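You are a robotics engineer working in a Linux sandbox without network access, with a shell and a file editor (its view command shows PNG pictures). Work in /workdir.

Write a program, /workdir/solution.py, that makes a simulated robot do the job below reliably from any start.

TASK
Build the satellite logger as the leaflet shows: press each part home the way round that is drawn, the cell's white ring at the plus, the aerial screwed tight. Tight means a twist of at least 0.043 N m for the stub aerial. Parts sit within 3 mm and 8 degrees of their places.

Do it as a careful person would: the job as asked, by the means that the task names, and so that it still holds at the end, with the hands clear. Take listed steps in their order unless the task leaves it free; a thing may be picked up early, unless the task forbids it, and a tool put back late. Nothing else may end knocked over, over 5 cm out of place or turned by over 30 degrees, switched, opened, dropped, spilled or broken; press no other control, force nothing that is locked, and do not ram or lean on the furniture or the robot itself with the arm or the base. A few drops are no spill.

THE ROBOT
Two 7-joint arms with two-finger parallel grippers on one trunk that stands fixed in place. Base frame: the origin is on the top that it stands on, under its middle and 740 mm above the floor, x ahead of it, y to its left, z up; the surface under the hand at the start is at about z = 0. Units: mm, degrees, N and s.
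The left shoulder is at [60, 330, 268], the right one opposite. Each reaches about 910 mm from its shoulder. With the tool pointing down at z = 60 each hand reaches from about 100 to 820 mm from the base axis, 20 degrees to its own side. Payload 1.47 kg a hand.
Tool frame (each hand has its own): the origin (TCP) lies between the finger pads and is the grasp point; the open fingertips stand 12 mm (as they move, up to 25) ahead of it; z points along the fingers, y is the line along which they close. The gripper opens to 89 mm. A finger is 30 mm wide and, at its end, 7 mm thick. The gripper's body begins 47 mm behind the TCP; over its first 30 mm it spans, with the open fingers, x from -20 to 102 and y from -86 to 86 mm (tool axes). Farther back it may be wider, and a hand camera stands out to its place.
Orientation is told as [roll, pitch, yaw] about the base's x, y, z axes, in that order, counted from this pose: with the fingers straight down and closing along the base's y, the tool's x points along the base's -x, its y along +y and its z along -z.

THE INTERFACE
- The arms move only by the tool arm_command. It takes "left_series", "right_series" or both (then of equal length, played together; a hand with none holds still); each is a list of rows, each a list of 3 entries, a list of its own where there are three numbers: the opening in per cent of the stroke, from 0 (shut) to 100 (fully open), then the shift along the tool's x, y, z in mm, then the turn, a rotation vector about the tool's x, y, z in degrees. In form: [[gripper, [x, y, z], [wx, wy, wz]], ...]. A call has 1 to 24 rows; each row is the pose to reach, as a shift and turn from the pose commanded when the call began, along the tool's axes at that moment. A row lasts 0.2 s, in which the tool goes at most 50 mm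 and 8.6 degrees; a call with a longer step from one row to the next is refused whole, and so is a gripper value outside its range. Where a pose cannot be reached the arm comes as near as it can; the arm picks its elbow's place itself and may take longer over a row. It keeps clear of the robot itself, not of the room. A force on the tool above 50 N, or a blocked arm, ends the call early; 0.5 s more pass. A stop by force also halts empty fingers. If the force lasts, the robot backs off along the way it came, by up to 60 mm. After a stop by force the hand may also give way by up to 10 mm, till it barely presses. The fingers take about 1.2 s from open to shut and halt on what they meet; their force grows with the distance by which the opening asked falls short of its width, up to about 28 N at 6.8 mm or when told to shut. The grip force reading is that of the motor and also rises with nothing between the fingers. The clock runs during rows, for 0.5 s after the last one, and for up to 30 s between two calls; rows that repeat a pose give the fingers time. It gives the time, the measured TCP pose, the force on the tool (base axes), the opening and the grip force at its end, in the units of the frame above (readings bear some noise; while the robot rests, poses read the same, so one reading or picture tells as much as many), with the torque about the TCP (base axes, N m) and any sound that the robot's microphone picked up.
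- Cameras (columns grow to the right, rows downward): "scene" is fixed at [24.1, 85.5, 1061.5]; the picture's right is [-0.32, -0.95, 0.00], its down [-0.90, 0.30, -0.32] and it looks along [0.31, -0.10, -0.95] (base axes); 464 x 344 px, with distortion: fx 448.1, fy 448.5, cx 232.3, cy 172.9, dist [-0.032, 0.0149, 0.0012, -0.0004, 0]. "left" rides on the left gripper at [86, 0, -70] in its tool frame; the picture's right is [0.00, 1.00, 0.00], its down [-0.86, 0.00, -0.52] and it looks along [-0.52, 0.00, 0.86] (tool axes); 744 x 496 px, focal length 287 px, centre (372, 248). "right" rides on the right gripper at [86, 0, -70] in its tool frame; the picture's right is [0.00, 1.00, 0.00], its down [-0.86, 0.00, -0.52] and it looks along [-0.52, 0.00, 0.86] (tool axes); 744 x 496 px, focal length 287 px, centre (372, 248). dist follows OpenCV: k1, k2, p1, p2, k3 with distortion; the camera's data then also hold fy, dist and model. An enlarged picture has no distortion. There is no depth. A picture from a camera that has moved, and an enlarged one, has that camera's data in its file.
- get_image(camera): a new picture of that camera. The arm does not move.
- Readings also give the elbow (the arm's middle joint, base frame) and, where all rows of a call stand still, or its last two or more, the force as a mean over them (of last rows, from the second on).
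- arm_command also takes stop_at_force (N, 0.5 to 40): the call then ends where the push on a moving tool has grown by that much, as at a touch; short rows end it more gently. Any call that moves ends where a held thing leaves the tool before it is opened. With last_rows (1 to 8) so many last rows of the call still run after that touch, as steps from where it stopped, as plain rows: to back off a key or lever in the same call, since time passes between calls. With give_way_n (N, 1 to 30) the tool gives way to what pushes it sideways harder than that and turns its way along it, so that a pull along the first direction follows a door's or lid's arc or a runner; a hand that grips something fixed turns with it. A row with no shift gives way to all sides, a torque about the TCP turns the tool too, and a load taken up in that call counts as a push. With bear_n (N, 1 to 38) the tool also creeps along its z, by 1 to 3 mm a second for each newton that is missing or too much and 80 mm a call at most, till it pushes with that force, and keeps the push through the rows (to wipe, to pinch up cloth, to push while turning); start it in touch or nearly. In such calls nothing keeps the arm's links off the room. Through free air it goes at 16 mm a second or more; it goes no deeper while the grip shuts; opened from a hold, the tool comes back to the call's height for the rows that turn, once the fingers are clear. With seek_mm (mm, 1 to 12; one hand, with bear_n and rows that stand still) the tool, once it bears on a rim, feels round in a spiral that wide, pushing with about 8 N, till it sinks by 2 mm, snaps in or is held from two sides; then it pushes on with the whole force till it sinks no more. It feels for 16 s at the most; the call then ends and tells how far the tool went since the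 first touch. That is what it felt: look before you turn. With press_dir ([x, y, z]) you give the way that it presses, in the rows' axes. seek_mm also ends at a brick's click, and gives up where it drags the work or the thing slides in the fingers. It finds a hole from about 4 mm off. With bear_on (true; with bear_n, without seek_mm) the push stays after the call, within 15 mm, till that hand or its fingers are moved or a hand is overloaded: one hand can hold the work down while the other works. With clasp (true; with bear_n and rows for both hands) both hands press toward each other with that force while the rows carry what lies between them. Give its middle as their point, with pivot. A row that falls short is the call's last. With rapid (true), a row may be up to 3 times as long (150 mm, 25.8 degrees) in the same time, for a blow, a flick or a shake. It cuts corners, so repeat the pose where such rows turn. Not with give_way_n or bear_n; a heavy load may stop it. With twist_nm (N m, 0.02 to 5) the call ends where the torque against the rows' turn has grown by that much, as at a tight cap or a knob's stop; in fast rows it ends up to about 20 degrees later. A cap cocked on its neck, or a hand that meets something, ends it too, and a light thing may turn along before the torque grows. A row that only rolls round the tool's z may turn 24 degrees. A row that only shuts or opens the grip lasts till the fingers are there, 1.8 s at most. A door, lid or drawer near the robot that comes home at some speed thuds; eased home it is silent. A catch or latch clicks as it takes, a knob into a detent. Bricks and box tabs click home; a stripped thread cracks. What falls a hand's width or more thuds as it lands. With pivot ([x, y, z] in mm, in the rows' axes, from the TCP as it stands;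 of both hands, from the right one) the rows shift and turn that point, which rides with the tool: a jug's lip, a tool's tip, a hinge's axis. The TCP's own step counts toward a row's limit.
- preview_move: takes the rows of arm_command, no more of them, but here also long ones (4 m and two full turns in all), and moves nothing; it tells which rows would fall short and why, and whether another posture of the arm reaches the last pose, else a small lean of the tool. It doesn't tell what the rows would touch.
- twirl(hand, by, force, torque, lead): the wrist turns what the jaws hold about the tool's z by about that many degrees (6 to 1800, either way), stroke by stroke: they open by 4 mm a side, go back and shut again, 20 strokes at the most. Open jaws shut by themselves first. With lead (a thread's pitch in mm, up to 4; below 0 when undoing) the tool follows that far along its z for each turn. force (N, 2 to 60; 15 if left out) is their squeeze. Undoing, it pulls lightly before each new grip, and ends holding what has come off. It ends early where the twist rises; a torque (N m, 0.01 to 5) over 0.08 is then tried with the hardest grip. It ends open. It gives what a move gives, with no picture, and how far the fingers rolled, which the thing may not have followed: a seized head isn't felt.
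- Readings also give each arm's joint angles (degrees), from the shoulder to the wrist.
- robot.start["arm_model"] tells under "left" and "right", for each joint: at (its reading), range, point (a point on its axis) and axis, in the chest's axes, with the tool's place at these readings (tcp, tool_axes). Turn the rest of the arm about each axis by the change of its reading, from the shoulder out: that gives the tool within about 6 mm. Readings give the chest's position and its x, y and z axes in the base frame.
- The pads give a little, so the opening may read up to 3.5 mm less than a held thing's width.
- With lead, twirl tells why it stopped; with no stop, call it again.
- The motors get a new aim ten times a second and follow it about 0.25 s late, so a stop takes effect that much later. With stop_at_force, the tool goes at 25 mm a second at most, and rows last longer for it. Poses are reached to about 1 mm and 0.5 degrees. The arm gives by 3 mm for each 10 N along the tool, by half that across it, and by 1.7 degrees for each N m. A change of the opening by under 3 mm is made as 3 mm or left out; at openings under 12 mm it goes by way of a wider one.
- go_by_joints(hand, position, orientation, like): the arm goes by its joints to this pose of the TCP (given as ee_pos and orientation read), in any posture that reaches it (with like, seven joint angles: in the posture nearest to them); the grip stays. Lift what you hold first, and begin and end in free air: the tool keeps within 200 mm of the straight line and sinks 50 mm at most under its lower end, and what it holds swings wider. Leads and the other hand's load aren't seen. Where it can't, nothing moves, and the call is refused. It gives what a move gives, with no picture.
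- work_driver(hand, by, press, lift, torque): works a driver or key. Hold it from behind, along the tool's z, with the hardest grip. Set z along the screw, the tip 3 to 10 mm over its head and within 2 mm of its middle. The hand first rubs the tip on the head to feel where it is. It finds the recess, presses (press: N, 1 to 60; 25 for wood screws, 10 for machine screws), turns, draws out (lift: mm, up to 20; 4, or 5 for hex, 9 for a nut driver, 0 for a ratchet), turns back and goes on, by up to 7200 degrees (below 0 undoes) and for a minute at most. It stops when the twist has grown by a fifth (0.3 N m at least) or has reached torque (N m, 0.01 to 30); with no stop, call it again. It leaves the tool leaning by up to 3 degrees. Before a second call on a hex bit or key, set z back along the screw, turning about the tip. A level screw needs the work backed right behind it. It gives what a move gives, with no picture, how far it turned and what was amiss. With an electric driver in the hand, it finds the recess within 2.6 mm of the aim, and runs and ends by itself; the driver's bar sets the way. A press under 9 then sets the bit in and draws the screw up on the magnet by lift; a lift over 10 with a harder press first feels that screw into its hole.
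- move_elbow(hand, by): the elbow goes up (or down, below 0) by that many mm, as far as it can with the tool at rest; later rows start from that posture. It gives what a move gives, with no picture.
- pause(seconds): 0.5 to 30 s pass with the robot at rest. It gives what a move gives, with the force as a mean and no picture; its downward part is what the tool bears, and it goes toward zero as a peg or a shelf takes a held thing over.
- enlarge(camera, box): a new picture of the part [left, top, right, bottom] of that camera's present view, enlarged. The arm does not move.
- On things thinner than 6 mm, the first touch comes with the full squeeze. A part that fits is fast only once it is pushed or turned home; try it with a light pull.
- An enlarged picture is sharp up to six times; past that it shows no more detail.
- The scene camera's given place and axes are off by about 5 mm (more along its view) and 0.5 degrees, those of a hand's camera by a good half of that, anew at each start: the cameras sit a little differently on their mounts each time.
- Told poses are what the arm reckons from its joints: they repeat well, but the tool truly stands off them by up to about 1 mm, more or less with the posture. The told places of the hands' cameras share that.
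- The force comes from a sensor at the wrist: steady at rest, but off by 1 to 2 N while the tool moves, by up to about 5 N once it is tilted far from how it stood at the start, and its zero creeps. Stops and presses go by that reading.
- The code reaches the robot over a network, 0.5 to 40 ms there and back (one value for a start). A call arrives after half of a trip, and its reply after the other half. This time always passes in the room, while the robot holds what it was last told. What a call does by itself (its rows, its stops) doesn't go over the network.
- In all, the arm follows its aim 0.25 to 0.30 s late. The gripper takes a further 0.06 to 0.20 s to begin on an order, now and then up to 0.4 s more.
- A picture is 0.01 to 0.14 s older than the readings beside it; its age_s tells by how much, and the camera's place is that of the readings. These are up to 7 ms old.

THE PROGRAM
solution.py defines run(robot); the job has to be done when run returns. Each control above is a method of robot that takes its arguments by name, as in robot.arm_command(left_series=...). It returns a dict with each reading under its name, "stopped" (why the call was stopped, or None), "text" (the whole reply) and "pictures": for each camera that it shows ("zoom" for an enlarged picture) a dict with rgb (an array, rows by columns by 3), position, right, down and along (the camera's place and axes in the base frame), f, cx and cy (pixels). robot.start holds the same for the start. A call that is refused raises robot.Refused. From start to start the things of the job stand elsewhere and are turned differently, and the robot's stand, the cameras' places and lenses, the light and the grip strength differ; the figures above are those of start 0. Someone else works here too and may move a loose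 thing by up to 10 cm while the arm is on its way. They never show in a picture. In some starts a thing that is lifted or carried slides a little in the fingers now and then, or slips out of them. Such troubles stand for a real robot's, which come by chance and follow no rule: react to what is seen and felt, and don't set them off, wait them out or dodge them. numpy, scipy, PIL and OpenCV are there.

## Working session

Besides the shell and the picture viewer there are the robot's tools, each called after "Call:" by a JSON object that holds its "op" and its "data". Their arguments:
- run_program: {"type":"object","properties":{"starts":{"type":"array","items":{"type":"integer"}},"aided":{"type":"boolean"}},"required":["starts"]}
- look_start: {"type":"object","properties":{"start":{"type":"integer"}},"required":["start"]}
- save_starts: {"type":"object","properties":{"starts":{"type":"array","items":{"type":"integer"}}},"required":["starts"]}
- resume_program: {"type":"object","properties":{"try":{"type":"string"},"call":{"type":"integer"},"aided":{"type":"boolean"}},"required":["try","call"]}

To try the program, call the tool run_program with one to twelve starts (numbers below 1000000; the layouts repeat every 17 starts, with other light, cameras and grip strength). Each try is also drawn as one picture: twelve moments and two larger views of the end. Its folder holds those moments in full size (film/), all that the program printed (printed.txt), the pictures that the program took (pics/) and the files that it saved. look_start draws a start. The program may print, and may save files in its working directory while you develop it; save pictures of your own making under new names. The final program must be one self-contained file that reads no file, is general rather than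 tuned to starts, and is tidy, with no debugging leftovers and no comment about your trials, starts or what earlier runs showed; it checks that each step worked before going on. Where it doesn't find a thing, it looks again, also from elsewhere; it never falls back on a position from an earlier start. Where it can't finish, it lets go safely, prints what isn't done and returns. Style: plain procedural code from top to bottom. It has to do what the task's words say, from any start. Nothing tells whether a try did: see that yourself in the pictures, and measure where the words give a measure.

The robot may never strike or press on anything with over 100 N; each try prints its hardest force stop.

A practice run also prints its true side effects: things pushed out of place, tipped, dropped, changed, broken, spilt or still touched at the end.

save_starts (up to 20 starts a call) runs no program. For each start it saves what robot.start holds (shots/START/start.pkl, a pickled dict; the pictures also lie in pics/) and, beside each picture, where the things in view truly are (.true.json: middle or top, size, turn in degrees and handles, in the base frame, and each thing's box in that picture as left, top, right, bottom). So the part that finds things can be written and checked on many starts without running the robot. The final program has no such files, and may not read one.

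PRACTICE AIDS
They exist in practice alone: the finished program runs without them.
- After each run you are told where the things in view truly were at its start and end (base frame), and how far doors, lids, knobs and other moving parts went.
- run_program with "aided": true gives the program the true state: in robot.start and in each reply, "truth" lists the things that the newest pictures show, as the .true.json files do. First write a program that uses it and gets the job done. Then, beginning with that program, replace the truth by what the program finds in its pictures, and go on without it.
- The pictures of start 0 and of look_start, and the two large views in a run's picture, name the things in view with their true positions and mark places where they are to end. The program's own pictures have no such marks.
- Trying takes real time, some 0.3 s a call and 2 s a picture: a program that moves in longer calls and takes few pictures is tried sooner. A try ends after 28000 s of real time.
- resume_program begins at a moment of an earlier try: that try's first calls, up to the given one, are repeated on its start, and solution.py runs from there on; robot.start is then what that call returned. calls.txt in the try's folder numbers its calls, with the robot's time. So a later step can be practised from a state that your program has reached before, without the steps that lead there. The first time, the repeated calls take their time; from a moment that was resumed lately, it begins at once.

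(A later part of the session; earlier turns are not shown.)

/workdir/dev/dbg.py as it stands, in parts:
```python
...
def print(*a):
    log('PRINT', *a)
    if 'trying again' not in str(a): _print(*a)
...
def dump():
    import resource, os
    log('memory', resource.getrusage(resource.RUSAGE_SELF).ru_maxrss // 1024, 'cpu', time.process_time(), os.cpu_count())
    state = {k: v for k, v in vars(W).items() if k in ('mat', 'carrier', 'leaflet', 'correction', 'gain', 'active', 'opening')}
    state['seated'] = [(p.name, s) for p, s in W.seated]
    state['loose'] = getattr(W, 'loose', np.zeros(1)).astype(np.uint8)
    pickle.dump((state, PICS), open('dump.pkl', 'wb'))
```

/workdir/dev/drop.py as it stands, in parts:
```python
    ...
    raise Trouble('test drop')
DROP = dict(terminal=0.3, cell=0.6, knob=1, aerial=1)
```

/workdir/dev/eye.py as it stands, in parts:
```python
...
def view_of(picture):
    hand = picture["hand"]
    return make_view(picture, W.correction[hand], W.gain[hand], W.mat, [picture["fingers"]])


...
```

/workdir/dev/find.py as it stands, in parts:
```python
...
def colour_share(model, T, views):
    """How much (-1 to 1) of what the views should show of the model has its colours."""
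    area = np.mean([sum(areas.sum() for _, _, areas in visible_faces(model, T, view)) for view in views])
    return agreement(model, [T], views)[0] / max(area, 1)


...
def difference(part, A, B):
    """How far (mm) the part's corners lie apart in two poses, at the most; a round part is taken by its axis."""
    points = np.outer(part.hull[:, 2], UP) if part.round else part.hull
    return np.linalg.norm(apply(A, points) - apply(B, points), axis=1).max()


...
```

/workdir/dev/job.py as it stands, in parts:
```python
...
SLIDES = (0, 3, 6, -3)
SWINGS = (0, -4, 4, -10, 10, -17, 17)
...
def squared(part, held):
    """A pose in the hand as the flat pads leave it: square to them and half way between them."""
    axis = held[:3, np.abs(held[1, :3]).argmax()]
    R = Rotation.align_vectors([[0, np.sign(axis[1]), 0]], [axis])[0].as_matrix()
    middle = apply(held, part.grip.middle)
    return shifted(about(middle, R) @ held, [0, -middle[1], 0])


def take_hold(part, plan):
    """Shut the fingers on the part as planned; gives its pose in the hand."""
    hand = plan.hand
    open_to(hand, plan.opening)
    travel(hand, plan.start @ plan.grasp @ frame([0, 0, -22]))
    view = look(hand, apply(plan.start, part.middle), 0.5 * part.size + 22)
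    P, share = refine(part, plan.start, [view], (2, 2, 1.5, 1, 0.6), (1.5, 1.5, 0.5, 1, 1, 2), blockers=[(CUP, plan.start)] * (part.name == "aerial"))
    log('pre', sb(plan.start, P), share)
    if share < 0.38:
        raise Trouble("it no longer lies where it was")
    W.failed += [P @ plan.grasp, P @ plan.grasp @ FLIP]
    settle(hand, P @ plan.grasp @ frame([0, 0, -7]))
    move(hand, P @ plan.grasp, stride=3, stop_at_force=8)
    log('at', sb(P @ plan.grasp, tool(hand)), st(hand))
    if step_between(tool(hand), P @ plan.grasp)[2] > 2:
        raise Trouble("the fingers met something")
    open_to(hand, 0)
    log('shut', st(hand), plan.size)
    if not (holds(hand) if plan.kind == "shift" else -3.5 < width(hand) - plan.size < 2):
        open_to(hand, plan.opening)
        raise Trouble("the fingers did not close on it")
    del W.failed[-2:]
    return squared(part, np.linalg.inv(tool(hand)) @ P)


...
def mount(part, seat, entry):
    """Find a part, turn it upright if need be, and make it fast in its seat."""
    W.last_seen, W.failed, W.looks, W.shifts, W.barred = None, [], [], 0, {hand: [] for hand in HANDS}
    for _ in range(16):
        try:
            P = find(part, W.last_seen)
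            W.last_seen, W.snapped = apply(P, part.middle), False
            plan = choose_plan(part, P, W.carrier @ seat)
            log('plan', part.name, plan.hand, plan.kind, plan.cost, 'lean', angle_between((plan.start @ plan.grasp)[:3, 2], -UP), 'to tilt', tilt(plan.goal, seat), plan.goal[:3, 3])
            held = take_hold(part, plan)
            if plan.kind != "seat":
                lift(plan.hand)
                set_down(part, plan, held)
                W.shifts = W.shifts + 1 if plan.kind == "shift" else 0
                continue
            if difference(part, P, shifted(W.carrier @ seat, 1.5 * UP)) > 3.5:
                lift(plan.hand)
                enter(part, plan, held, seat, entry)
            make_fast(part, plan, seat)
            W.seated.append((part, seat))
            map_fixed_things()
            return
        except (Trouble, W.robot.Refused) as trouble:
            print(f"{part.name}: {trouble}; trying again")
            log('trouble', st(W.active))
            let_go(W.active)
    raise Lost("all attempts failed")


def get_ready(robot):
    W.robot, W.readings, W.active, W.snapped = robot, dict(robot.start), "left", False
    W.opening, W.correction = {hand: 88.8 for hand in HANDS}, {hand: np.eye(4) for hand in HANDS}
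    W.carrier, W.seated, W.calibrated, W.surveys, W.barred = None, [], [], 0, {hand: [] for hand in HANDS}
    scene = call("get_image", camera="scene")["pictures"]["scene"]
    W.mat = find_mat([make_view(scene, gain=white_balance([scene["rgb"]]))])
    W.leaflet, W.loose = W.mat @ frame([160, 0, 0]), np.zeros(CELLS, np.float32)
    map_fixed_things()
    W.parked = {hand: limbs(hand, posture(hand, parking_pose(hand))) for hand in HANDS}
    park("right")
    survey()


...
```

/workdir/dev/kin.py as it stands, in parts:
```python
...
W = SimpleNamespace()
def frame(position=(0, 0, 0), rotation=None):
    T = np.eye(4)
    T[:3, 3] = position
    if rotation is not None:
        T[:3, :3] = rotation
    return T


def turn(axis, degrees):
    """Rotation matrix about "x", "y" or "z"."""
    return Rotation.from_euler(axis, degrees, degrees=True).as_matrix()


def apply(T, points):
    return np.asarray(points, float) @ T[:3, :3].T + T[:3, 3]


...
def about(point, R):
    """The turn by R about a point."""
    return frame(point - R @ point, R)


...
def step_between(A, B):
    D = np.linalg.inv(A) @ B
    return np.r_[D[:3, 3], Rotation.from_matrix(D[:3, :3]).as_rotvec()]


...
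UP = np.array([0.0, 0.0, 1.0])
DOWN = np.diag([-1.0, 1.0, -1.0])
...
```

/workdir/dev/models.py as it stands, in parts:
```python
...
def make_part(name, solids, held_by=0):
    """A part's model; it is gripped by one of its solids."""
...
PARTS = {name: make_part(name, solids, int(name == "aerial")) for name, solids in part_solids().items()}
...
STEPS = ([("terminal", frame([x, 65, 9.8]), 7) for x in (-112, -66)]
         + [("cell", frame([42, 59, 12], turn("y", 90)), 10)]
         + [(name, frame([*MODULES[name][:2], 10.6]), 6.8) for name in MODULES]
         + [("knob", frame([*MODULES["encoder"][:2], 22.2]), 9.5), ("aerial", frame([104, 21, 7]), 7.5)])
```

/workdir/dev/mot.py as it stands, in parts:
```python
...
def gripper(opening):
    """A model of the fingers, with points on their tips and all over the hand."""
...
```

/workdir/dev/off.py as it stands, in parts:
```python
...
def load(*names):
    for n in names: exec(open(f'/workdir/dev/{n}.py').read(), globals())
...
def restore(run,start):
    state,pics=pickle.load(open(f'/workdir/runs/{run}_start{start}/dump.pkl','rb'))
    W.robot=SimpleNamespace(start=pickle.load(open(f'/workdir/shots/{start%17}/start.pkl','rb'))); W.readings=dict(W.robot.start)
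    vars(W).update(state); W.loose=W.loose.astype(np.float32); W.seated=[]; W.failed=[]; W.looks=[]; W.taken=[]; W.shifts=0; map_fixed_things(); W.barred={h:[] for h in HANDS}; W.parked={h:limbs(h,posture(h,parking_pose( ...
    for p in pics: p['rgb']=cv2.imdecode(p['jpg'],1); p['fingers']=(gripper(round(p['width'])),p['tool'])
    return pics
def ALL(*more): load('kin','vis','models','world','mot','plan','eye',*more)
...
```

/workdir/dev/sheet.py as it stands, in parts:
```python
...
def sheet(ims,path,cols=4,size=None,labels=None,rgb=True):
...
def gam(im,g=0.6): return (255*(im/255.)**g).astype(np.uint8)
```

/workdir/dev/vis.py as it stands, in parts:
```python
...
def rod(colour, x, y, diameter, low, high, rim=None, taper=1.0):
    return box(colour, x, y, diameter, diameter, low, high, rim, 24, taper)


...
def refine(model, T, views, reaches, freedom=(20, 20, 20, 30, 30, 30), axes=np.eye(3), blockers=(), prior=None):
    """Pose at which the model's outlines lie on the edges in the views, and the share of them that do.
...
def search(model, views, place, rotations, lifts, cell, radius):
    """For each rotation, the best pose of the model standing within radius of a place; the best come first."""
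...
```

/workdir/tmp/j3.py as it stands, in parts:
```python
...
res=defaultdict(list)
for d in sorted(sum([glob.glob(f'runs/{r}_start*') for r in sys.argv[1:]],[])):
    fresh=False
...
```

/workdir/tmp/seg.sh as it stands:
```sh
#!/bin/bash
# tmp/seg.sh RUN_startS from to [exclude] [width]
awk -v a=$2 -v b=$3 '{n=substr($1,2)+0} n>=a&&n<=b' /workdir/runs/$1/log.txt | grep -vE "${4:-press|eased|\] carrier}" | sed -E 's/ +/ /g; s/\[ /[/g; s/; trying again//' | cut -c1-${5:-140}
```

```bash
cd /workdir && awk '/DONE cell/{c++} c>0' runs/040_start81/log.txt | grep -vE "press|eased|\] carrier|trouble| at | shut " | sed -E 's/ +/ /g; s/\[ /[/g; s/; trying again//' | cut -c1-130 | head -70
```

```text
[330 485] DONE cell
[338 506] inspect receiver [332.2 264. 19.41] [331.08 264.62 18.34] share 0.67 0.88 tilt 1.53
[338 506] plan receiver left seat 0.68 lean 1.53 to tilt 0.0 [281.53 11.45 42.1 ]
[344 522] pre [-0.5 -1.6 0. -0.5 0.5 0.1] 0.47
[357 538] held [-3. 0.9 0.1 0. 4.9 -0. ] mid [-1.31 0.93 0. ] 0.48 plain 0.4
[361 544] ! arm_command stopped in row 1 (left hand): the held thing left the tool; the commanded pose is now the measured one 
[361 544] PRINT receiver: the hand did not get to its place
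[366 553] ! arm_command stopped in row 10 (left hand): the force on the tool changed by as much as was asked; the commanded pose n
[376 565] inspect receiver [335.2 157.5 61. ] [358.44 154.35 13.8 ] share 0.85 0.94 tilt 179.35
[376 565] plan receiver left turn 19.57 lean 59.56 to tilt 80.0 [336.85 159.4 24.68]
[383 584] pre [0.7 0.6 0.2 0.3 0.4 0. ] 0.92
[393 600] held [0.3 0.1 0. 0. 0. -0. ] mid [0.34 0.15 0. ] 0.28 plain 0.28
[393 600] PRINT receiver: it is not in the hand as it should be
[398 611] ! arm_command stopped in row 18 (left hand): the force on the tool changed by as much as was asked; the commanded pose n
[408 621] inspect receiver [351.4 185.4 37.1] [330.08 145.58 21.65] share 0.28 0.5 tilt 118.97
[429 651] survey [286.6 -17.81 -0. ] [260.47 -18.88 31.5 ] [447.77 -97.46 0.05]
[436 680] inspect receiver [327.37 143.31 14.68] [325.77 143.94 14.1 ] share 0.75 0.91 tilt 179.33
[436 680] plan receiver left turn 19.56 lean 59.56 to tilt 80.0 [334.29 160.3 24.68]
[442 700] pre [-1.8 -1.9 0.2 0.3 -0.6 -0.2] 0.88
[455 718] held [0.8 0. 0. 0. 0. -0. ] mid [0.83 0.03 0. ] 0.34 plain 0.34
[467 728] down [1.3 0.2 -0.6 -0.2 -0. 0.1] p [349.1 186. 37.1] f [-1. 0. 3.2] tq [-0.01, 0.03, 0.01] w 5.3
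[478 741] inspect receiver [334.33 158.24 23.7 ] [324.7 142.56 13.57] share 0.85 0.95 tilt 179.3
[478 741] plan receiver left turn 19.47 lean 60.22 to tilt 80.0 [330.29 160.3 24.68]
[482 753] pre [-0.6 -0.6 0.2 -0.3 -0.7 0. ] 0.91
[491 768] held [0.5 0.3 0. 0. 0. -0. ] mid [0.5 0.31 0. ] 0.22 plain 0.22
[491 768] PRINT receiver: it is not in the hand as it should be
[496 778] ! arm_command stopped in row 18 (left hand): the force on the tool changed by as much as was asked; the commanded pose n
[506 788] inspect receiver [345.1 187.5 37.2] [324.62 147.85 22.12] share 0.24 0.53 tilt 108.24
[527 815] survey [286.57 -18.71 -0.01] [260.47 -18.88 31.5 ] [448.55 -98.75 0.06]
[534 840] inspect receiver [319.81 145.27 14.25] [318.07 146.1 13.59] share 0.87 0.92 tilt 179.51
[534 840] plan receiver left turn 19.6 lean 59.77 to tilt 80.0 [334.29 160.3 24.68]
[540 857] pre [-1.9 -2.1 0.3 -0.2 -0.6 -0. ] 0.92
[553 876] held [1.3 0.2 0. 0. 0. -0. ] mid [1.26 0.17 0. ] 0.2 plain 0.2
[553 876] PRINT receiver: it is not in the hand as it should be
[558 886] ! arm_command stopped in row 18 (left hand): the force on the tool changed by as much as was asked; the commanded pose n
[569 899] inspect receiver [348.3 187.3 37.3] [322.33 145.36 17.66] share 0.29 0.38 tilt 128.42
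[591 930] survey [286.01 -17.96 -0.01] [260.47 -18.88 31.5 ] [447.94 -78.13 0.06]
[598 957] inspect receiver [323.53 143.4 14.81] [321.45 145.16 13.86] share 0.76 0.89 tilt 179.05
[598 957] plan receiver left turn 19.62 lean 60.79 to tilt 80.0 [334.29 160.3 24.68]
[604 976] pre [-1.6 -2.1 0.2 0.2 -0.3 -0.2] 0.82
[617 995] held [0.9 0.2 0. -0. -0. 0. ] mid [0.94 0.18 0. ] 0.32 plain 0.32
[623 1001] down [0.9 -0.2 -0.4 0. -0. -0.3] p [348.6 185.7 37.2] f [-0.3 0.1 1.9] tq [-0.03, 0.06, -0.02] w 5.3
[634 1014] inspect receiver [333.91 158.3 24.1 ] [323.16 144.42 13.94] share 0.85 0.95 tilt 179.28
[634 1014] plan receiver left turn 19.48 lean 60.36 to tilt 80.0 [330.29 160.3 24.68]
[638 1026] pre [-0.7 -0.6 0.2 -0.4 -0.3 -0.1] 0.88
[651 1044] held [0.7 0.3 0. 0. 0. 0. ] mid [0.74 0.32 0. ] 0.25 plain 0.13
[651 1044] PRINT receiver: it is not in the hand as it should be
[656 1055] ! arm_command stopped in row 18 (left hand): the force on the tool changed by as much as was asked; the commanded pose 
[666 1065] inspect receiver [344.1 185.7 37.2] [324.84 148.89 26.25] share 0.27 0.35 tilt 106.36
[687 1097] survey [286.67 -17.91 -0.01] [260.47 -18.88 31.5 ] [447.82 -97.6 0.09]
[694 1127] inspect receiver [320.72 142.78 14.78] [318.78 143.5 13.69] share 0.85 0.92 tilt 179.47
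[694 1127] plan receiver left turn 19.6 lean 59.71 to tilt 80.0 [333.29 160.3 24.68]
[700 1144] pre [-1.4 -2.2 0.2 -0.2 -0.5 -0.1] 0.88
[713 1162] held [0.7 0.3 0. 0. 0. 0. ] mid [0.68 0.32 0. ] 0.26 plain 0.26
[713 1162] PRINT receiver: it is not in the hand as it should be
[718 1173] ! arm_command stopped in row 18 (left hand): the force on the tool changed by as much as was asked; the commanded pose 
[728 1182] inspect receiver [348.6 186.1 37.1] [326.49 147.94 22.06] share 0.25 0.55 tilt 108.9
[749 1211] survey [286.67 -18.37 -0.01] [260.47 -18.88 31.5 ] [448.76 -78.14 0.08]
[756 1240] inspect receiver [323.59 144.64 14.75] [323.4 144.37 14.1 ] share 0.73 0.9 tilt 179.49
[756 1240] plan receiver left turn 19.57 lean 59.84 to tilt 80.0 [334.85 159.4 24.68]
[762 1260] pre [1.8 2.1 0.3 -0.3 0.6 -0. ] 0.88
[775 1278] held [4.2 0.4 1.1 0. -3.8 0. ] mid [2.15 0.44 0.01] 0.25 plain 0.2
[775 1278] PRINT receiver: it is not in the hand as it should be
[780 1289] ! arm_command stopped in row 18 (left hand): the force on the tool changed by as much as was asked; the commanded pose 
[791 1303] inspect receiver [349. 185.3 37.3] [323.5 144.39 17.42] share 0.3 0.39 tilt 133.6
[813 1335] survey [286.25 -17.98 -0.01] [260.47 -18.88 31.5 ] [448.27 -77.92 0.09]
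[821 1366] inspect receiver [324.51 141.59 14.86] [322.37 143.41 13.65] share 0.84 0.93 tilt 179.15
[821 1366] plan receiver left turn 19.64 lean 60.51 to tilt 80.0 [334.29 160.3 24.68]
[826 1382] pre [-1.4 -2.1 0.3 -0.3 -0.6 -0.3] 0.93
[839 1400] held [1.2 0.3 0. 0. 0. 0. ] mid [1.16 0.32 0. ] 0.26 plain 0.26
```

```bash
cd /workdir && awk '/DONE knob/{c++} c>0' runs/040_start83/log.txt | grep -vE "eased|\] carrier" | sed -E 's/ +/ /g; s/\[ /[/g; s/; trying again//' | cut -c1-130 | head -50; tmp/seg.sh 040_start80 582 596 xxx 200; tmp/seg.sh 040_start81 344 366 xxx 150
```

```text
[948 1376] DONE knob
[959 1396] inspect aerial [323.41 -283.5 34.07] [323.26 -283.6 33.92] share 0.76 0.69 tilt 0.17
[959 1396] plan aerial right seat 0.88 lean 0.17 to tilt 0.0 [330.36 -72.5 38.5 ]
[964 1410] pre [0.8 0.5 0.2 0.2 -0.3 -0. ] 0.73
[969 1415] at [0.1 -0.1 0.6 -0.3 -0.3 0.1] p [322.8 -282.9 42.7] f [0.2 -0.2 0.5] tq [0.03, 0.02, -0.01] w 20.8
[970 1417] shut p [322.8 -282.9 42.6] f [0.3 -0.3 0.6] tq [0.05, 0.03, -0.01] w 12.4 12.2
[975 1423] held [-4.9 0.9 -3. 0. 0. -0. ] mid [-4.85 0.94 -3. ] 0.61 plain 0.49
[978 1427] press [0.3 -0.1 10.9] [-0.1 0. 1. ]
[979 1427] press [0.6 0.2 10.9] [-0.7 -1.5 6.7]
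[980 1428] press [0.7 0.3 10.9] [-2. -3. 11.6]
[981 1429] enter aerial (0, 0) early 3.62 left 10.9 False
[983 1430] held [-2.2 0.3 -0. 0. 0. -0. ] mid [-2.23 0.28 -0. ] 0.66 plain 0.57
[989 1435] press [-0.2 -0.1 10.3] [0. 0.1 0. ]
[990 1436] press [0.2 0.2 7.3] [-0.1 -0.2 0. ]
[991 1436] press [0.4 0.3 7.3] [-2.2 -1.9 6.9]
[992 1437] press [0.4 0.3 7.3] [-2.1 -0.6 8.3]
[993 1438] press [0.5 0.3 7.3] [-3. -2.2 12.3]
[994 1438] enter aerial (0, 0) early 0.02 left 7.29 False
[996 1439] held [-0.5 0.4 -0. 0. 0. -0. ] mid [-0.53 0.4 -0. ] 0.56 plain 0.56
[1002 1444] press [0.1 0.3 11.3] [-0.1 -0.4 0. ]
[1003 1445] press [0.7 -0.7 7.7] [0.1 -0.2 0. ]
[1004 1446] press [0.6 0.5 5.1] [0.8 0. 0.2]
[1005 1446] press [0.6 0.8 2.3] [2.2 1.2 1. ]
[1006 1447] press [0.5 -0. -0. ] [3.7 2.2 0.9]
[1007 1448] press [0.6 0.2 -0.1] [1.5 -1.3 8.8]
[1008 1448] press [0.6 0.3 -0.1] [0.5 -2.1 11.5]
[1009 1449] enter aerial (1.3, 0) early -7.33 left -0.22 False
[1009 1449] before twirl [40.7 0. 2.6 145.9 0.3 34.5 13. ]
[1010 1474] ! twirl the grip shut on nothing 
[1010 1474] twirl p [338.3 -67.7 74.5] f [0. -0.6 0.6] tq [0.1, 0.0, -0.01] w 0.0 [36.6 -0.4 6.6 146.3 1.1 34.2 -26.9]
[1019 1481] twists [0. 0. -0. -0. -0. 0. -0. -0. -0. 0.]
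[1019 1481] before twirl [36.2 -0.5 7. 146.5 1.1 33.8 -2.8]
[1020 1483] ! twirl the jaws are shut, and hold nothing 
[1020 1483] twirl p [338.1 -67.6 74. ] f [0.1 -0.3 0.8] tq [0.06, 0.01, -0.01] w 0.0 [36.2 -0.5 7. 146.5 1.1 33.8 -2.8]
[1029 1490] twists [0. 0. -0. -0. 0. -0.01 0. 0. -0. 0. ]
[1029 1490] before twirl [35.8 -0.5 7.4 146.5 1.3 33.9 21. ]
[1030 1492] ! twirl the jaws are shut, and hold nothing 
[1030 1492] twirl p [337.8 -67.9 74.1] f [-0.1 -0.2 0.7] tq [0.04, -0.02, -0.01] w 0.0 [35.8 -0.5 7.4 146.5 1.3 33.9 21. ]
[1039 1499] twists [0. 0. -0. -0. -0. -0. -0. 0. 0. -0.]
[1039 1499] before twirl [35.3 -0.5 7.7 146.2 1.6 34.4 44.5]
[1040 1501] ! twirl the jaws are shut, and hold nothing 
[1040 1501] twirl p [338.4 -68. 74.9] f [0.2 0.1 0.4] tq [-0.01, 0.02, -0.01] w 0.0 [35.3 -0.5 7.7 146.2 1.6 34.4 44.4]
[1049 1507] twists [0. 0. 0. 0. -0.01 -0.01 0. 0. 0. 0. ]
[1049 1507] before twirl [35. -0.4 8.1 146.3 1.3 34.1 68.9]
[1050 1509] ! twirl the jaws are shut, and hold nothing 
[1050 1509] twirl p [338.2 -67.5 74.4] f [-0.3 -0.4 0.8] tq [0.06, -0.05, -0.01] w 0.0 [35. -0.4 8.1 146.3 1.3 34.1 68.8]
[1059 1516] twists [0. 0. -0. -0. -0. -0. -0. -0. -0.01 -0.01]
[1062 1518] gap [-0. -0.1 2.4 -0.3 0.1 0. ] 0.25
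[1062 1518] PRINT aerial: it does not sit home
[1062 1518] trouble p [338.4 -68.4 96.4] f [0.2 0.1 0.8] tq [0.0, 0.03, -0.01] w 18.0
[582 853] inspect controller [46.74 150.86 6.25] [49.36 150.27 5.99] share 0.59 0.52 tilt 0.41
[582 853] plan controller left shift 8.15 lean 15.0 to tilt 0.41 [387.21 259.04 16.36]
[586 867] pre [0. 0. 0. 0. 0. -0.1] 0.02
[586 867] PRINT controller: it no longer lies where it was
[586 867] trouble p [54.1 142.1 52.3] f [-1.3 0.2 0.4] tq [-0.04, -0.2, -0.06] w 30.7
[590 874] PRINT controller: the arm did not get through
[590 874] trouble p [57.6 136.9 349.7] f [-1.3 0.6 0.1] tq [-0.08, -0.2, -0.05] w 88.7
[593 878] PRINT controller: the arm did not get through
[593 878] trouble p [60.9 131.4 373.8] f [-1.2 0.2 -0.1] tq [-0.03, -0.18, -0.06] w 88.7
[596 882] PRINT controller: the arm did not get through
[596 882] trouble p [64.2 125.5 398.5] f [-1.5 0.5 0. ] tq [-0.06, -0.22, -0.07] w 88.7
[344 522] pre [-0.5 -1.6 0. -0.5 0.5 0.1] 0.47
[350 527] at [-0.2 1. -0.5 -0. -0.1 0.2] p [332.3 265. 38. ] f [-0.1 0.1 -1.1] tq [-0.01, -0.02, 0.0] w 43.2
[351 529] shut p [332.2 265.1 38.2] f [0.1 0.1 0. ] tq [-0.01, 0.0, 0.01] w 34.0 34.0
[357 538] held [-3. 0.9 0.1 0. 4.9 -0. ] mid [-1.31 0.93 0. ] 0.48 plain 0.4
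[357 538] carrier [-0. 1.9 0.6 0. -0.2 0.2] 0.84
[361 544] ! arm_command stopped in row 1 (left hand): the held thing left the tool; the commanded pose is now the measured one 
[361 544] PRINT receiver: the hand did not get to its place
[361 544] trouble p [285.9 12.6 83.2] f [2.8 1.2 8.1] tq [0.17, -0.28, 0.02] w 6.0
[366 553] ! arm_command stopped in row 10 (left hand): the force on the tool changed by as much as was asked; the commanded pose now l 
```

```bash
cd /workdir && cat > tmp/j6.py <<'EOF'
exec(open('dev/off.py').read()); ALL('find')
def log(*a): pass
ims=[];lab=[]
pics=restore('040',81)
for c in (357,376,393,408,455,478):
    p=[p for p in pics if p['call']==c][0]; ims.append(gam(p['rgb'],0.7)); lab.append(f'81 {c}')
pics=restore('040',83)
cl=[p for p in pics if p['point'] is not None and any('aerial' in t['name'] and t['tilt']>60 for t in p['truth'])]
print([(p['call'],p['point'].round()) for p in cl][:12])
for p in cl[:3]: ims.append(gam(p['rgb'],0.7)); lab.append(f"83 {p['call']}")
sheet(ims,'tmp/o.png',3,(496,330),lab)
EOF
python3 tmp/j6.py
```

```text
[(1062, array([330., -73.,  64.])), (1068, array([330., -73.,  42.])), (1070, array([330., -73.,  42.])), (1072, array([330., -73.,  42.])), (1098, array([ 330., -287.,   18.])), (1100, array([ 330., -287.,   18.])), (1102, array([ 330., -287.,   18.])), (1108, array([250., 207.,  18.])), (1110, array([250., 207.,  18.])), (1112, array([250., 207.,  18.])), (1118, array([279., -67.,  42.])), (1120, array([279., -67.,  42.]))]
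```

View /workdir/tmp/o.png

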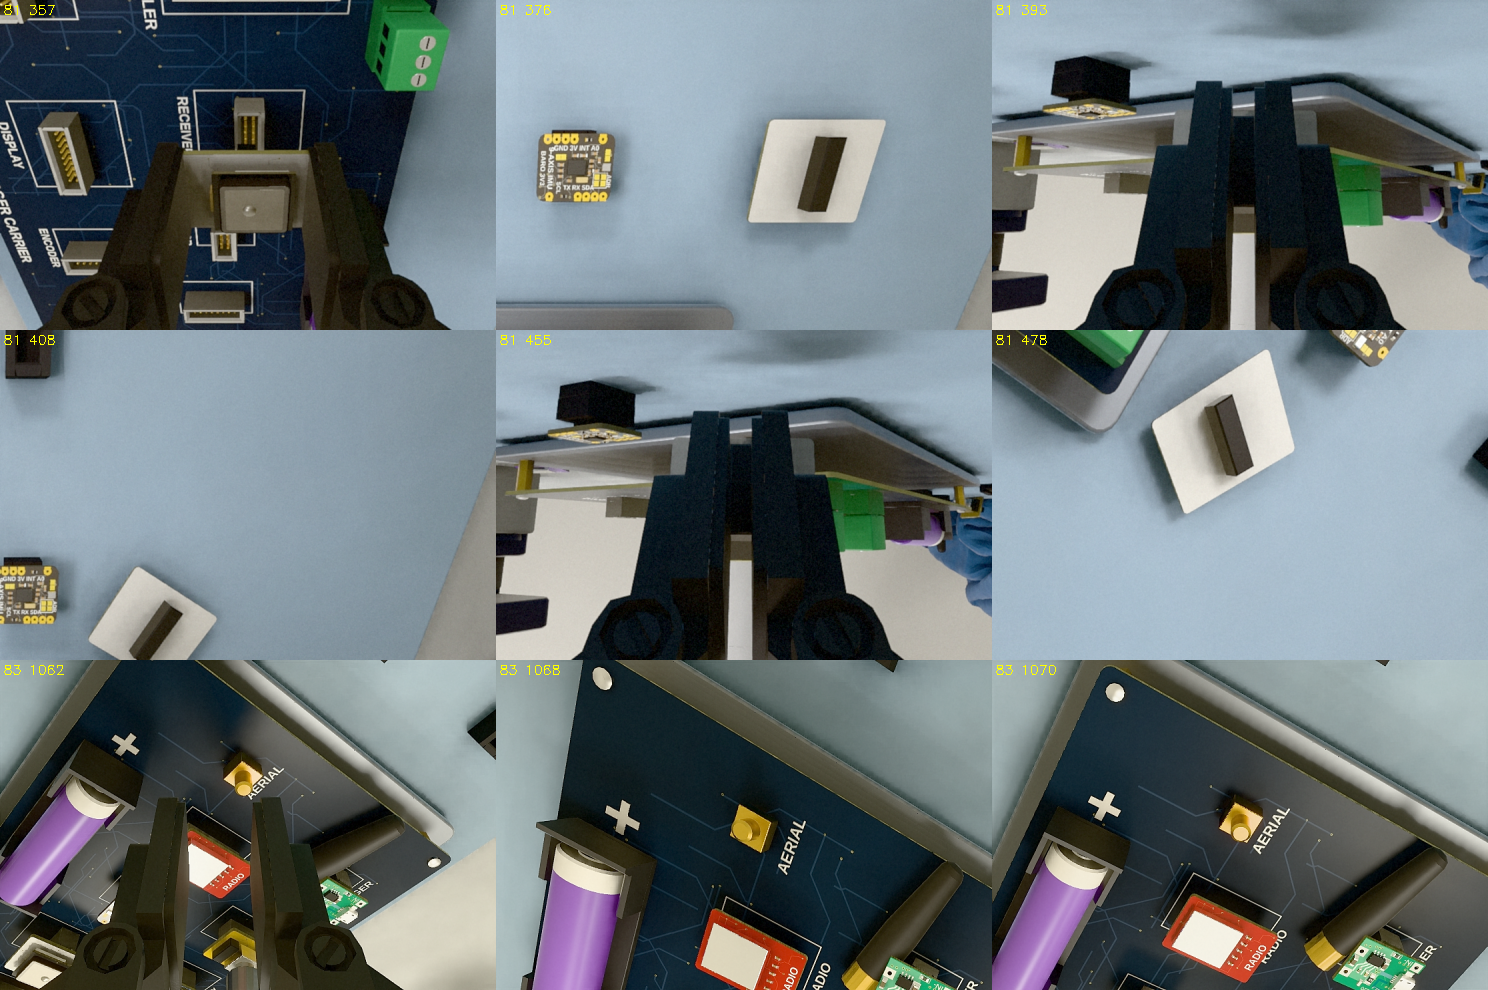

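```bash
cd /workdir && cat > tmp/j7.py <<'EOF'
exec(open('dev/off.py').read()); ALL('find')
import re
def log(*a): pass
ims=[];lab=[]
for run,s in (('040',83),('040',74),('040',77),('040',84),('039',68),('039',69),('039',70),('039',71),('039',72)):
    pics=restore(run,s); txt=open(f'runs/{run}_start{s}/log.txt').read(); txt=txt[txt.index('DONE knob'):]
    calls=[int(c) for c in re.findall(r'\[(\d+) \d+\] held',txt)]
    print(s,re.findall(r'held (\[.*?\]) mid \[.*?\] (\S+) plain (\S+)',txt)[:3],re.findall(r'enter aerial (.*) False',txt))
    for c in calls[:2 if s==83 else 1]:
        p=[p for p in pics if p['call']==c][0]; ims.append(gam(p['rgb'],0.6)[60:460,222:522]); lab.append(f'{s} {c}')
sheet(ims,'tmp/o.png',5,(300,400),lab)
EOF
python3 tmp/j7.py | sed -E 's/ +/ /g'
```

```text
83 [('[-4.9 0.9 -3. 0. 0. -0. ]', '0.61', '0.49'), ('[-2.2 0.3 -0. 0. 0. -0. ]', '0.66', '0.57'), ('[-0.5 0.4 -0. 0. 0. -0. ]', '0.56', '0.56')] ['(0, 0) early 3.62 left 10.9', '(0, 0) early 0.02 left 7.29', '(1.3, 0) early -7.33 left -0.22']
74 [('[ 0.2 0.5 -0. 0. 0. -0. ]', '0.49', '0.48')] ['(0, 0) early -4.68 left 2.73']
77 [('[ 0.2 0.1 -0. 0. 0. 0. ]', '0.46', '0.46')] ['(0, 0) early -4.57 left 2.8']
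84 [('[-0.2 -0.6 0. -0. -0. 0. ]', '0.36', '0.36')] ['(0, 0) early -4.18 left 3.13']
68 [('[-0. -0.7 -0. -0. 0. 0. ]', '0.25', '0.25')] ['(0, 0) early -4.3 left 2.86']
69 [('[-1.2 -0.4 0. 0. -0. 0. ]', '0.48', '0.48')] ['(0, 0) early -5.22 left 2.17']
70 [('[ 0.2 -0. 0. 0. -0. -0. ]', '0.3', '0.29')] ['(0, 0) early -4.17 left 3.07']
71 [('[ 0.2 0.4 0. -0.1 -0. -0. ]', '0.44', '0.44')] ['(0, 0) early -4.43 left 2.92']
72 [('[-2.7 -0.1 3. 0.1 -0. 0. ]', '0.5', '0.37')] ['(0, 0) early -2.31 left 3.52']
```

View /workdir/tmp/o.png

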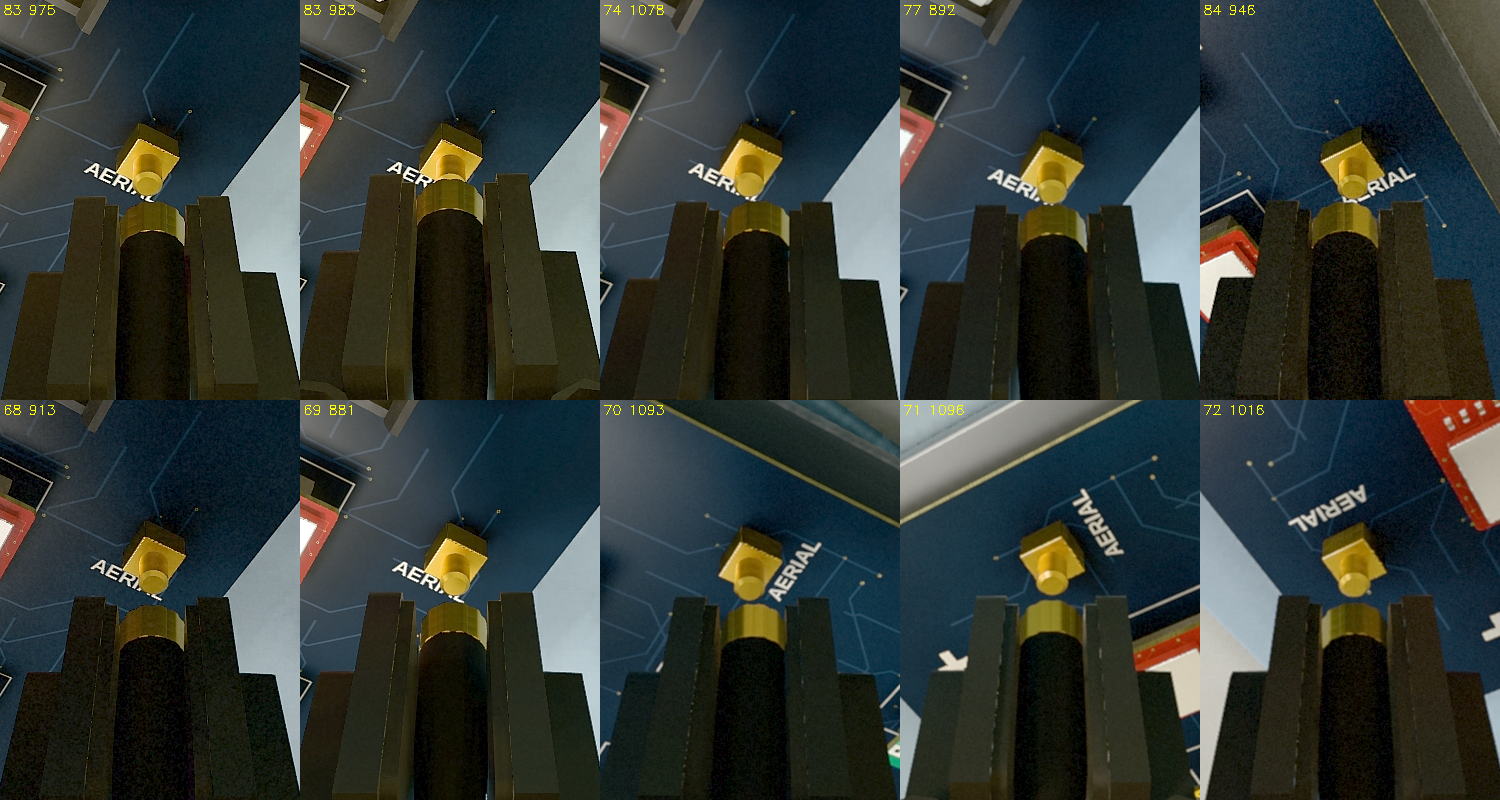

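```bash
cd /workdir && cat tmp/par.sh; cat > tmp/k6.py <<'EOF'
exec(open('dev/off.py').read()); ALL('find')
import re,glob
src=open('dev/job.py').read(); exec(src[:src.index('def take_hold')])
def log(*a): pass
half=int(sys.argv[1]); out=[]
KEY=dict(terminal='terminal',cell='cell',receiver='receiver',controller='controller',radio='radio',sensor='sensor',display='display',memory='memory',charger='charging',encoder='encoder',knob='knob',aerial='aerial')
dirs=sorted(sum([glob.glob(f'runs/{r}_start*') for r in ('034','038','039','040')],[]))
for d in dirs[half::2]:
    run,s=d[5:8],int(d.split('start')[1])
    try: pics=restore(run,s)
    except Exception: continue
    done=0; fresh=False
    for l in open(d+'/log.txt'):
        done+='DONE' in l
        m=re.search(r'\] plan (\w+) (\w+) (\w+) .*\[(.*)\]',l)
        if m: fresh=m[3]=='seat'; goal=np.array(m[4].split(),float)
        m=re.match(r'\[(\d+) \d+\] held',l)
        if m and fresh:
            fresh=False; name,seat,entry=STEPS[done]; part=PARTS[name]
            p=[p for p in pics if p['call']==int(m[1])][0]; T=p['tool']
            G=frame(goal+(entry+12)*UP,(W.carrier@seat)[:3,:3])
            if part.round and name!='cell': G[:3,:3]=T[:3,:3]@DOWN
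            held=squared(part,np.linalg.inv(T)@G)
            tr=[t for t in p['truth'] if KEY[name] in t['name'] and np.linalg.norm(np.array(t['centre'])-G[:3,3])<45]
            if not tr: continue
            tr=min(tr,key=lambda t:np.linalg.norm(np.array(t['centre'])-G[:3,3]))
            out.append(dict(run=run,s=s,call=int(m[1]),name=name,held=held,pic={k:v for k,v in p.items() if k not in('rgb','fingers','truth')},truth=tr,state={k:getattr(W,k) for k in('mat','gain','correction','carrier')},done=done))
pickle.dump(out,open(f'tmp/held{half}.pkl','wb')); print(len(out))
EOF
tmp/par.sh tmp/k6.py; cat > tmp/k7.py <<'EOF'
exec(open('dev/off.py').read()); ALL('find')
from collections import defaultdict
D=pickle.load(open('tmp/held0.pkl','rb'))+pickle.load(open('tmp/held1.pkl','rb')); R=defaultdict(list)
for e in D:
    part=PARTS[e['name']]; T=e['pic']['tool']
    err=apply(np.linalg.inv(T),e['truth']['centre'])-apply(e['held'],part.bounds.middle)
    R[e['name']].append(np.r_[err,e['truth']['tilt']])
    if np.abs(err).max()>2.6 or (e['truth']['tilt']>3 and e['name']!='cell'): print(e['run'],e['s'],e['call'],e['name'],err.round(1),e['truth']['tilt'])
for k,v in R.items(): print(k,len(v),np.median(v,0).round(1),(1.48*np.median(np.abs(v-np.median(v,0)),0)).round(1))
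EOF
python3 tmp/k7.py
```

```text
#!/bin/bash
# run a test on both halves of the layouts: tmp/par.sh tmp/g1.py args
export OMP_NUM_THREADS=1 OPENBLAS_NUM_THREADS=1; f=$1; shift
python3 $f 0 "$@" > tmp/o0.txt 2>&1 & python3 $f 1 "$@" > tmp/o1.txt 2>&1; wait; cat tmp/o0.txt tmp/o1.txt | sort -n -s -k1,1
96
110
039 69 291 cell [ 2.9 -0.2 -1.5] 12
039 69 395 controller [-0.8 -0.  -0.2] 4
040 77 703 charger [-2.8 -0.2  0.9] 1
040 84 94 terminal [-1.3  1.3  1.2] 4
038 62 798 knob [1.6 0.4 0.2] 6
039 68 167 terminal [0.4 0.3 3. ] 0
040 83 436 controller [-1.3  0.5  0.8] 4
terminal 34 [-0.2 -0.1  0.   1. ] [1.  0.5 0.8 0.7]
cell 17 [ 0.6 -0.1 -0.5 11. ] [1.2 0.3 1.5 4.4]
receiver 17 [-0.3  0.1 -0.2  1. ] [0.8 0.6 0.  0. ]
controller 17 [-0.5 -0.1 -0.2  2. ] [0.8 0.4 0.  1.5]
radio 15 [-0.4 -0.1  0.   0. ] [0.9 0.4 0.  0. ]
sensor 15 [ 0.5 -0.2 -0.4  1. ] [1.  0.3 0.  0. ]
display 15 [0.3 0.2 0.1 0. ] [0.7 0.4 0.  0. ]
memory 15 [-0.2  0.2 -0.4  1. ] [1.  0.3 0.  1.5]
charger 15 [-0.2 -0.3 -0.1  1. ] [1.1 0.3 0.  1.5]
encoder 16 [-0.1  0.2  0.3  0. ] [0.6 0.4 0.7 0. ]
knob 15 [-0.2  0.2  0.2  1. ] [0.9 0.7 0.  1.5]
aerial 15 [-0.5 -0.1 -0.7  1. ] [0.5 0.5 0.  0. ]
```

```bash
cd /workdir && cat > tmp/k8.py <<'EOF'
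exec(open('dev/off.py').read()); ALL('find')
src=open('dev/job.py').read(); exec(src[:src.index('def take_hold')])
half=int(sys.argv[1]); D=pickle.load(open(f'tmp/held{half}.pkl','rb')); rng=np.random.default_rng(half); out=[]
COLLAR=make_part('aerial',[rod("gold", 0, 0, 12.4, 0, 9.2), rod("black", 0, 0, 12.2, 9.2, 14)])
t0=time.time()
for e in D:
    if e['run']=='034' and e['name'] not in('aerial','receiver'): continue
    vars(W).update(e['state']); p=dict(e['pic']); p['rgb']=cv2.imdecode(p['jpg'],1); p['fingers']=(gripper(round(p['width'])),p['tool']); view=view_of(p)
    part=PARTS[e['name']]; T=p['tool']; slender=part.name=='aerial'
    for slip in (0,1):
        held=e['held']; sw=0
        if slip:
            sw=0 if slender else rng.uniform(-12,12); held=frame([rng.uniform(-2,2),0,-rng.uniform(2,6)])@about(apply(held,part.middle),turn('y',sw))@held
        for model in [part]+[COLLAR]*slender:
            rows=[]
            for aside, down, swing_by in product((0, -3, 3), SLIDES, (0,) if slender else SWINGS):
                start = T @ frame([aside, 0, down]) @ about(apply(held, part.middle), turn("y", swing_by)) @ held
                P, share = refine(model, start, [view], (2.5, 2, 1.5, 1, 0.6, 0.6), (2, 0.5, 0.05, 0.05, 1.5 if swing_by else 0.1, 0.04), T[:3, :3])
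                err=(apply(P,part.bounds.middle)-e['truth']['centre'])@T[:3,:3]
                rows.append([aside,down,swing_by,share,colour_share(model,P,[view]),difference(part,P,T@held),*err,np.degrees(step_between(np.eye(4),np.linalg.inv(T)@P@np.linalg.inv(e['held']))[4])])
            out.append((e['run'],e['s'],e['name']+'*'*(model is COLLAR),slip,np.array(rows)))
pickle.dump(out,open(f'tmp/hyp{half}.pkl','wb')); print(half,time.time()-t0)
EOF
timeout 570 tmp/par.sh tmp/k8.py
```

```text
0 466.3262813091278
1 411.7257936000824
```

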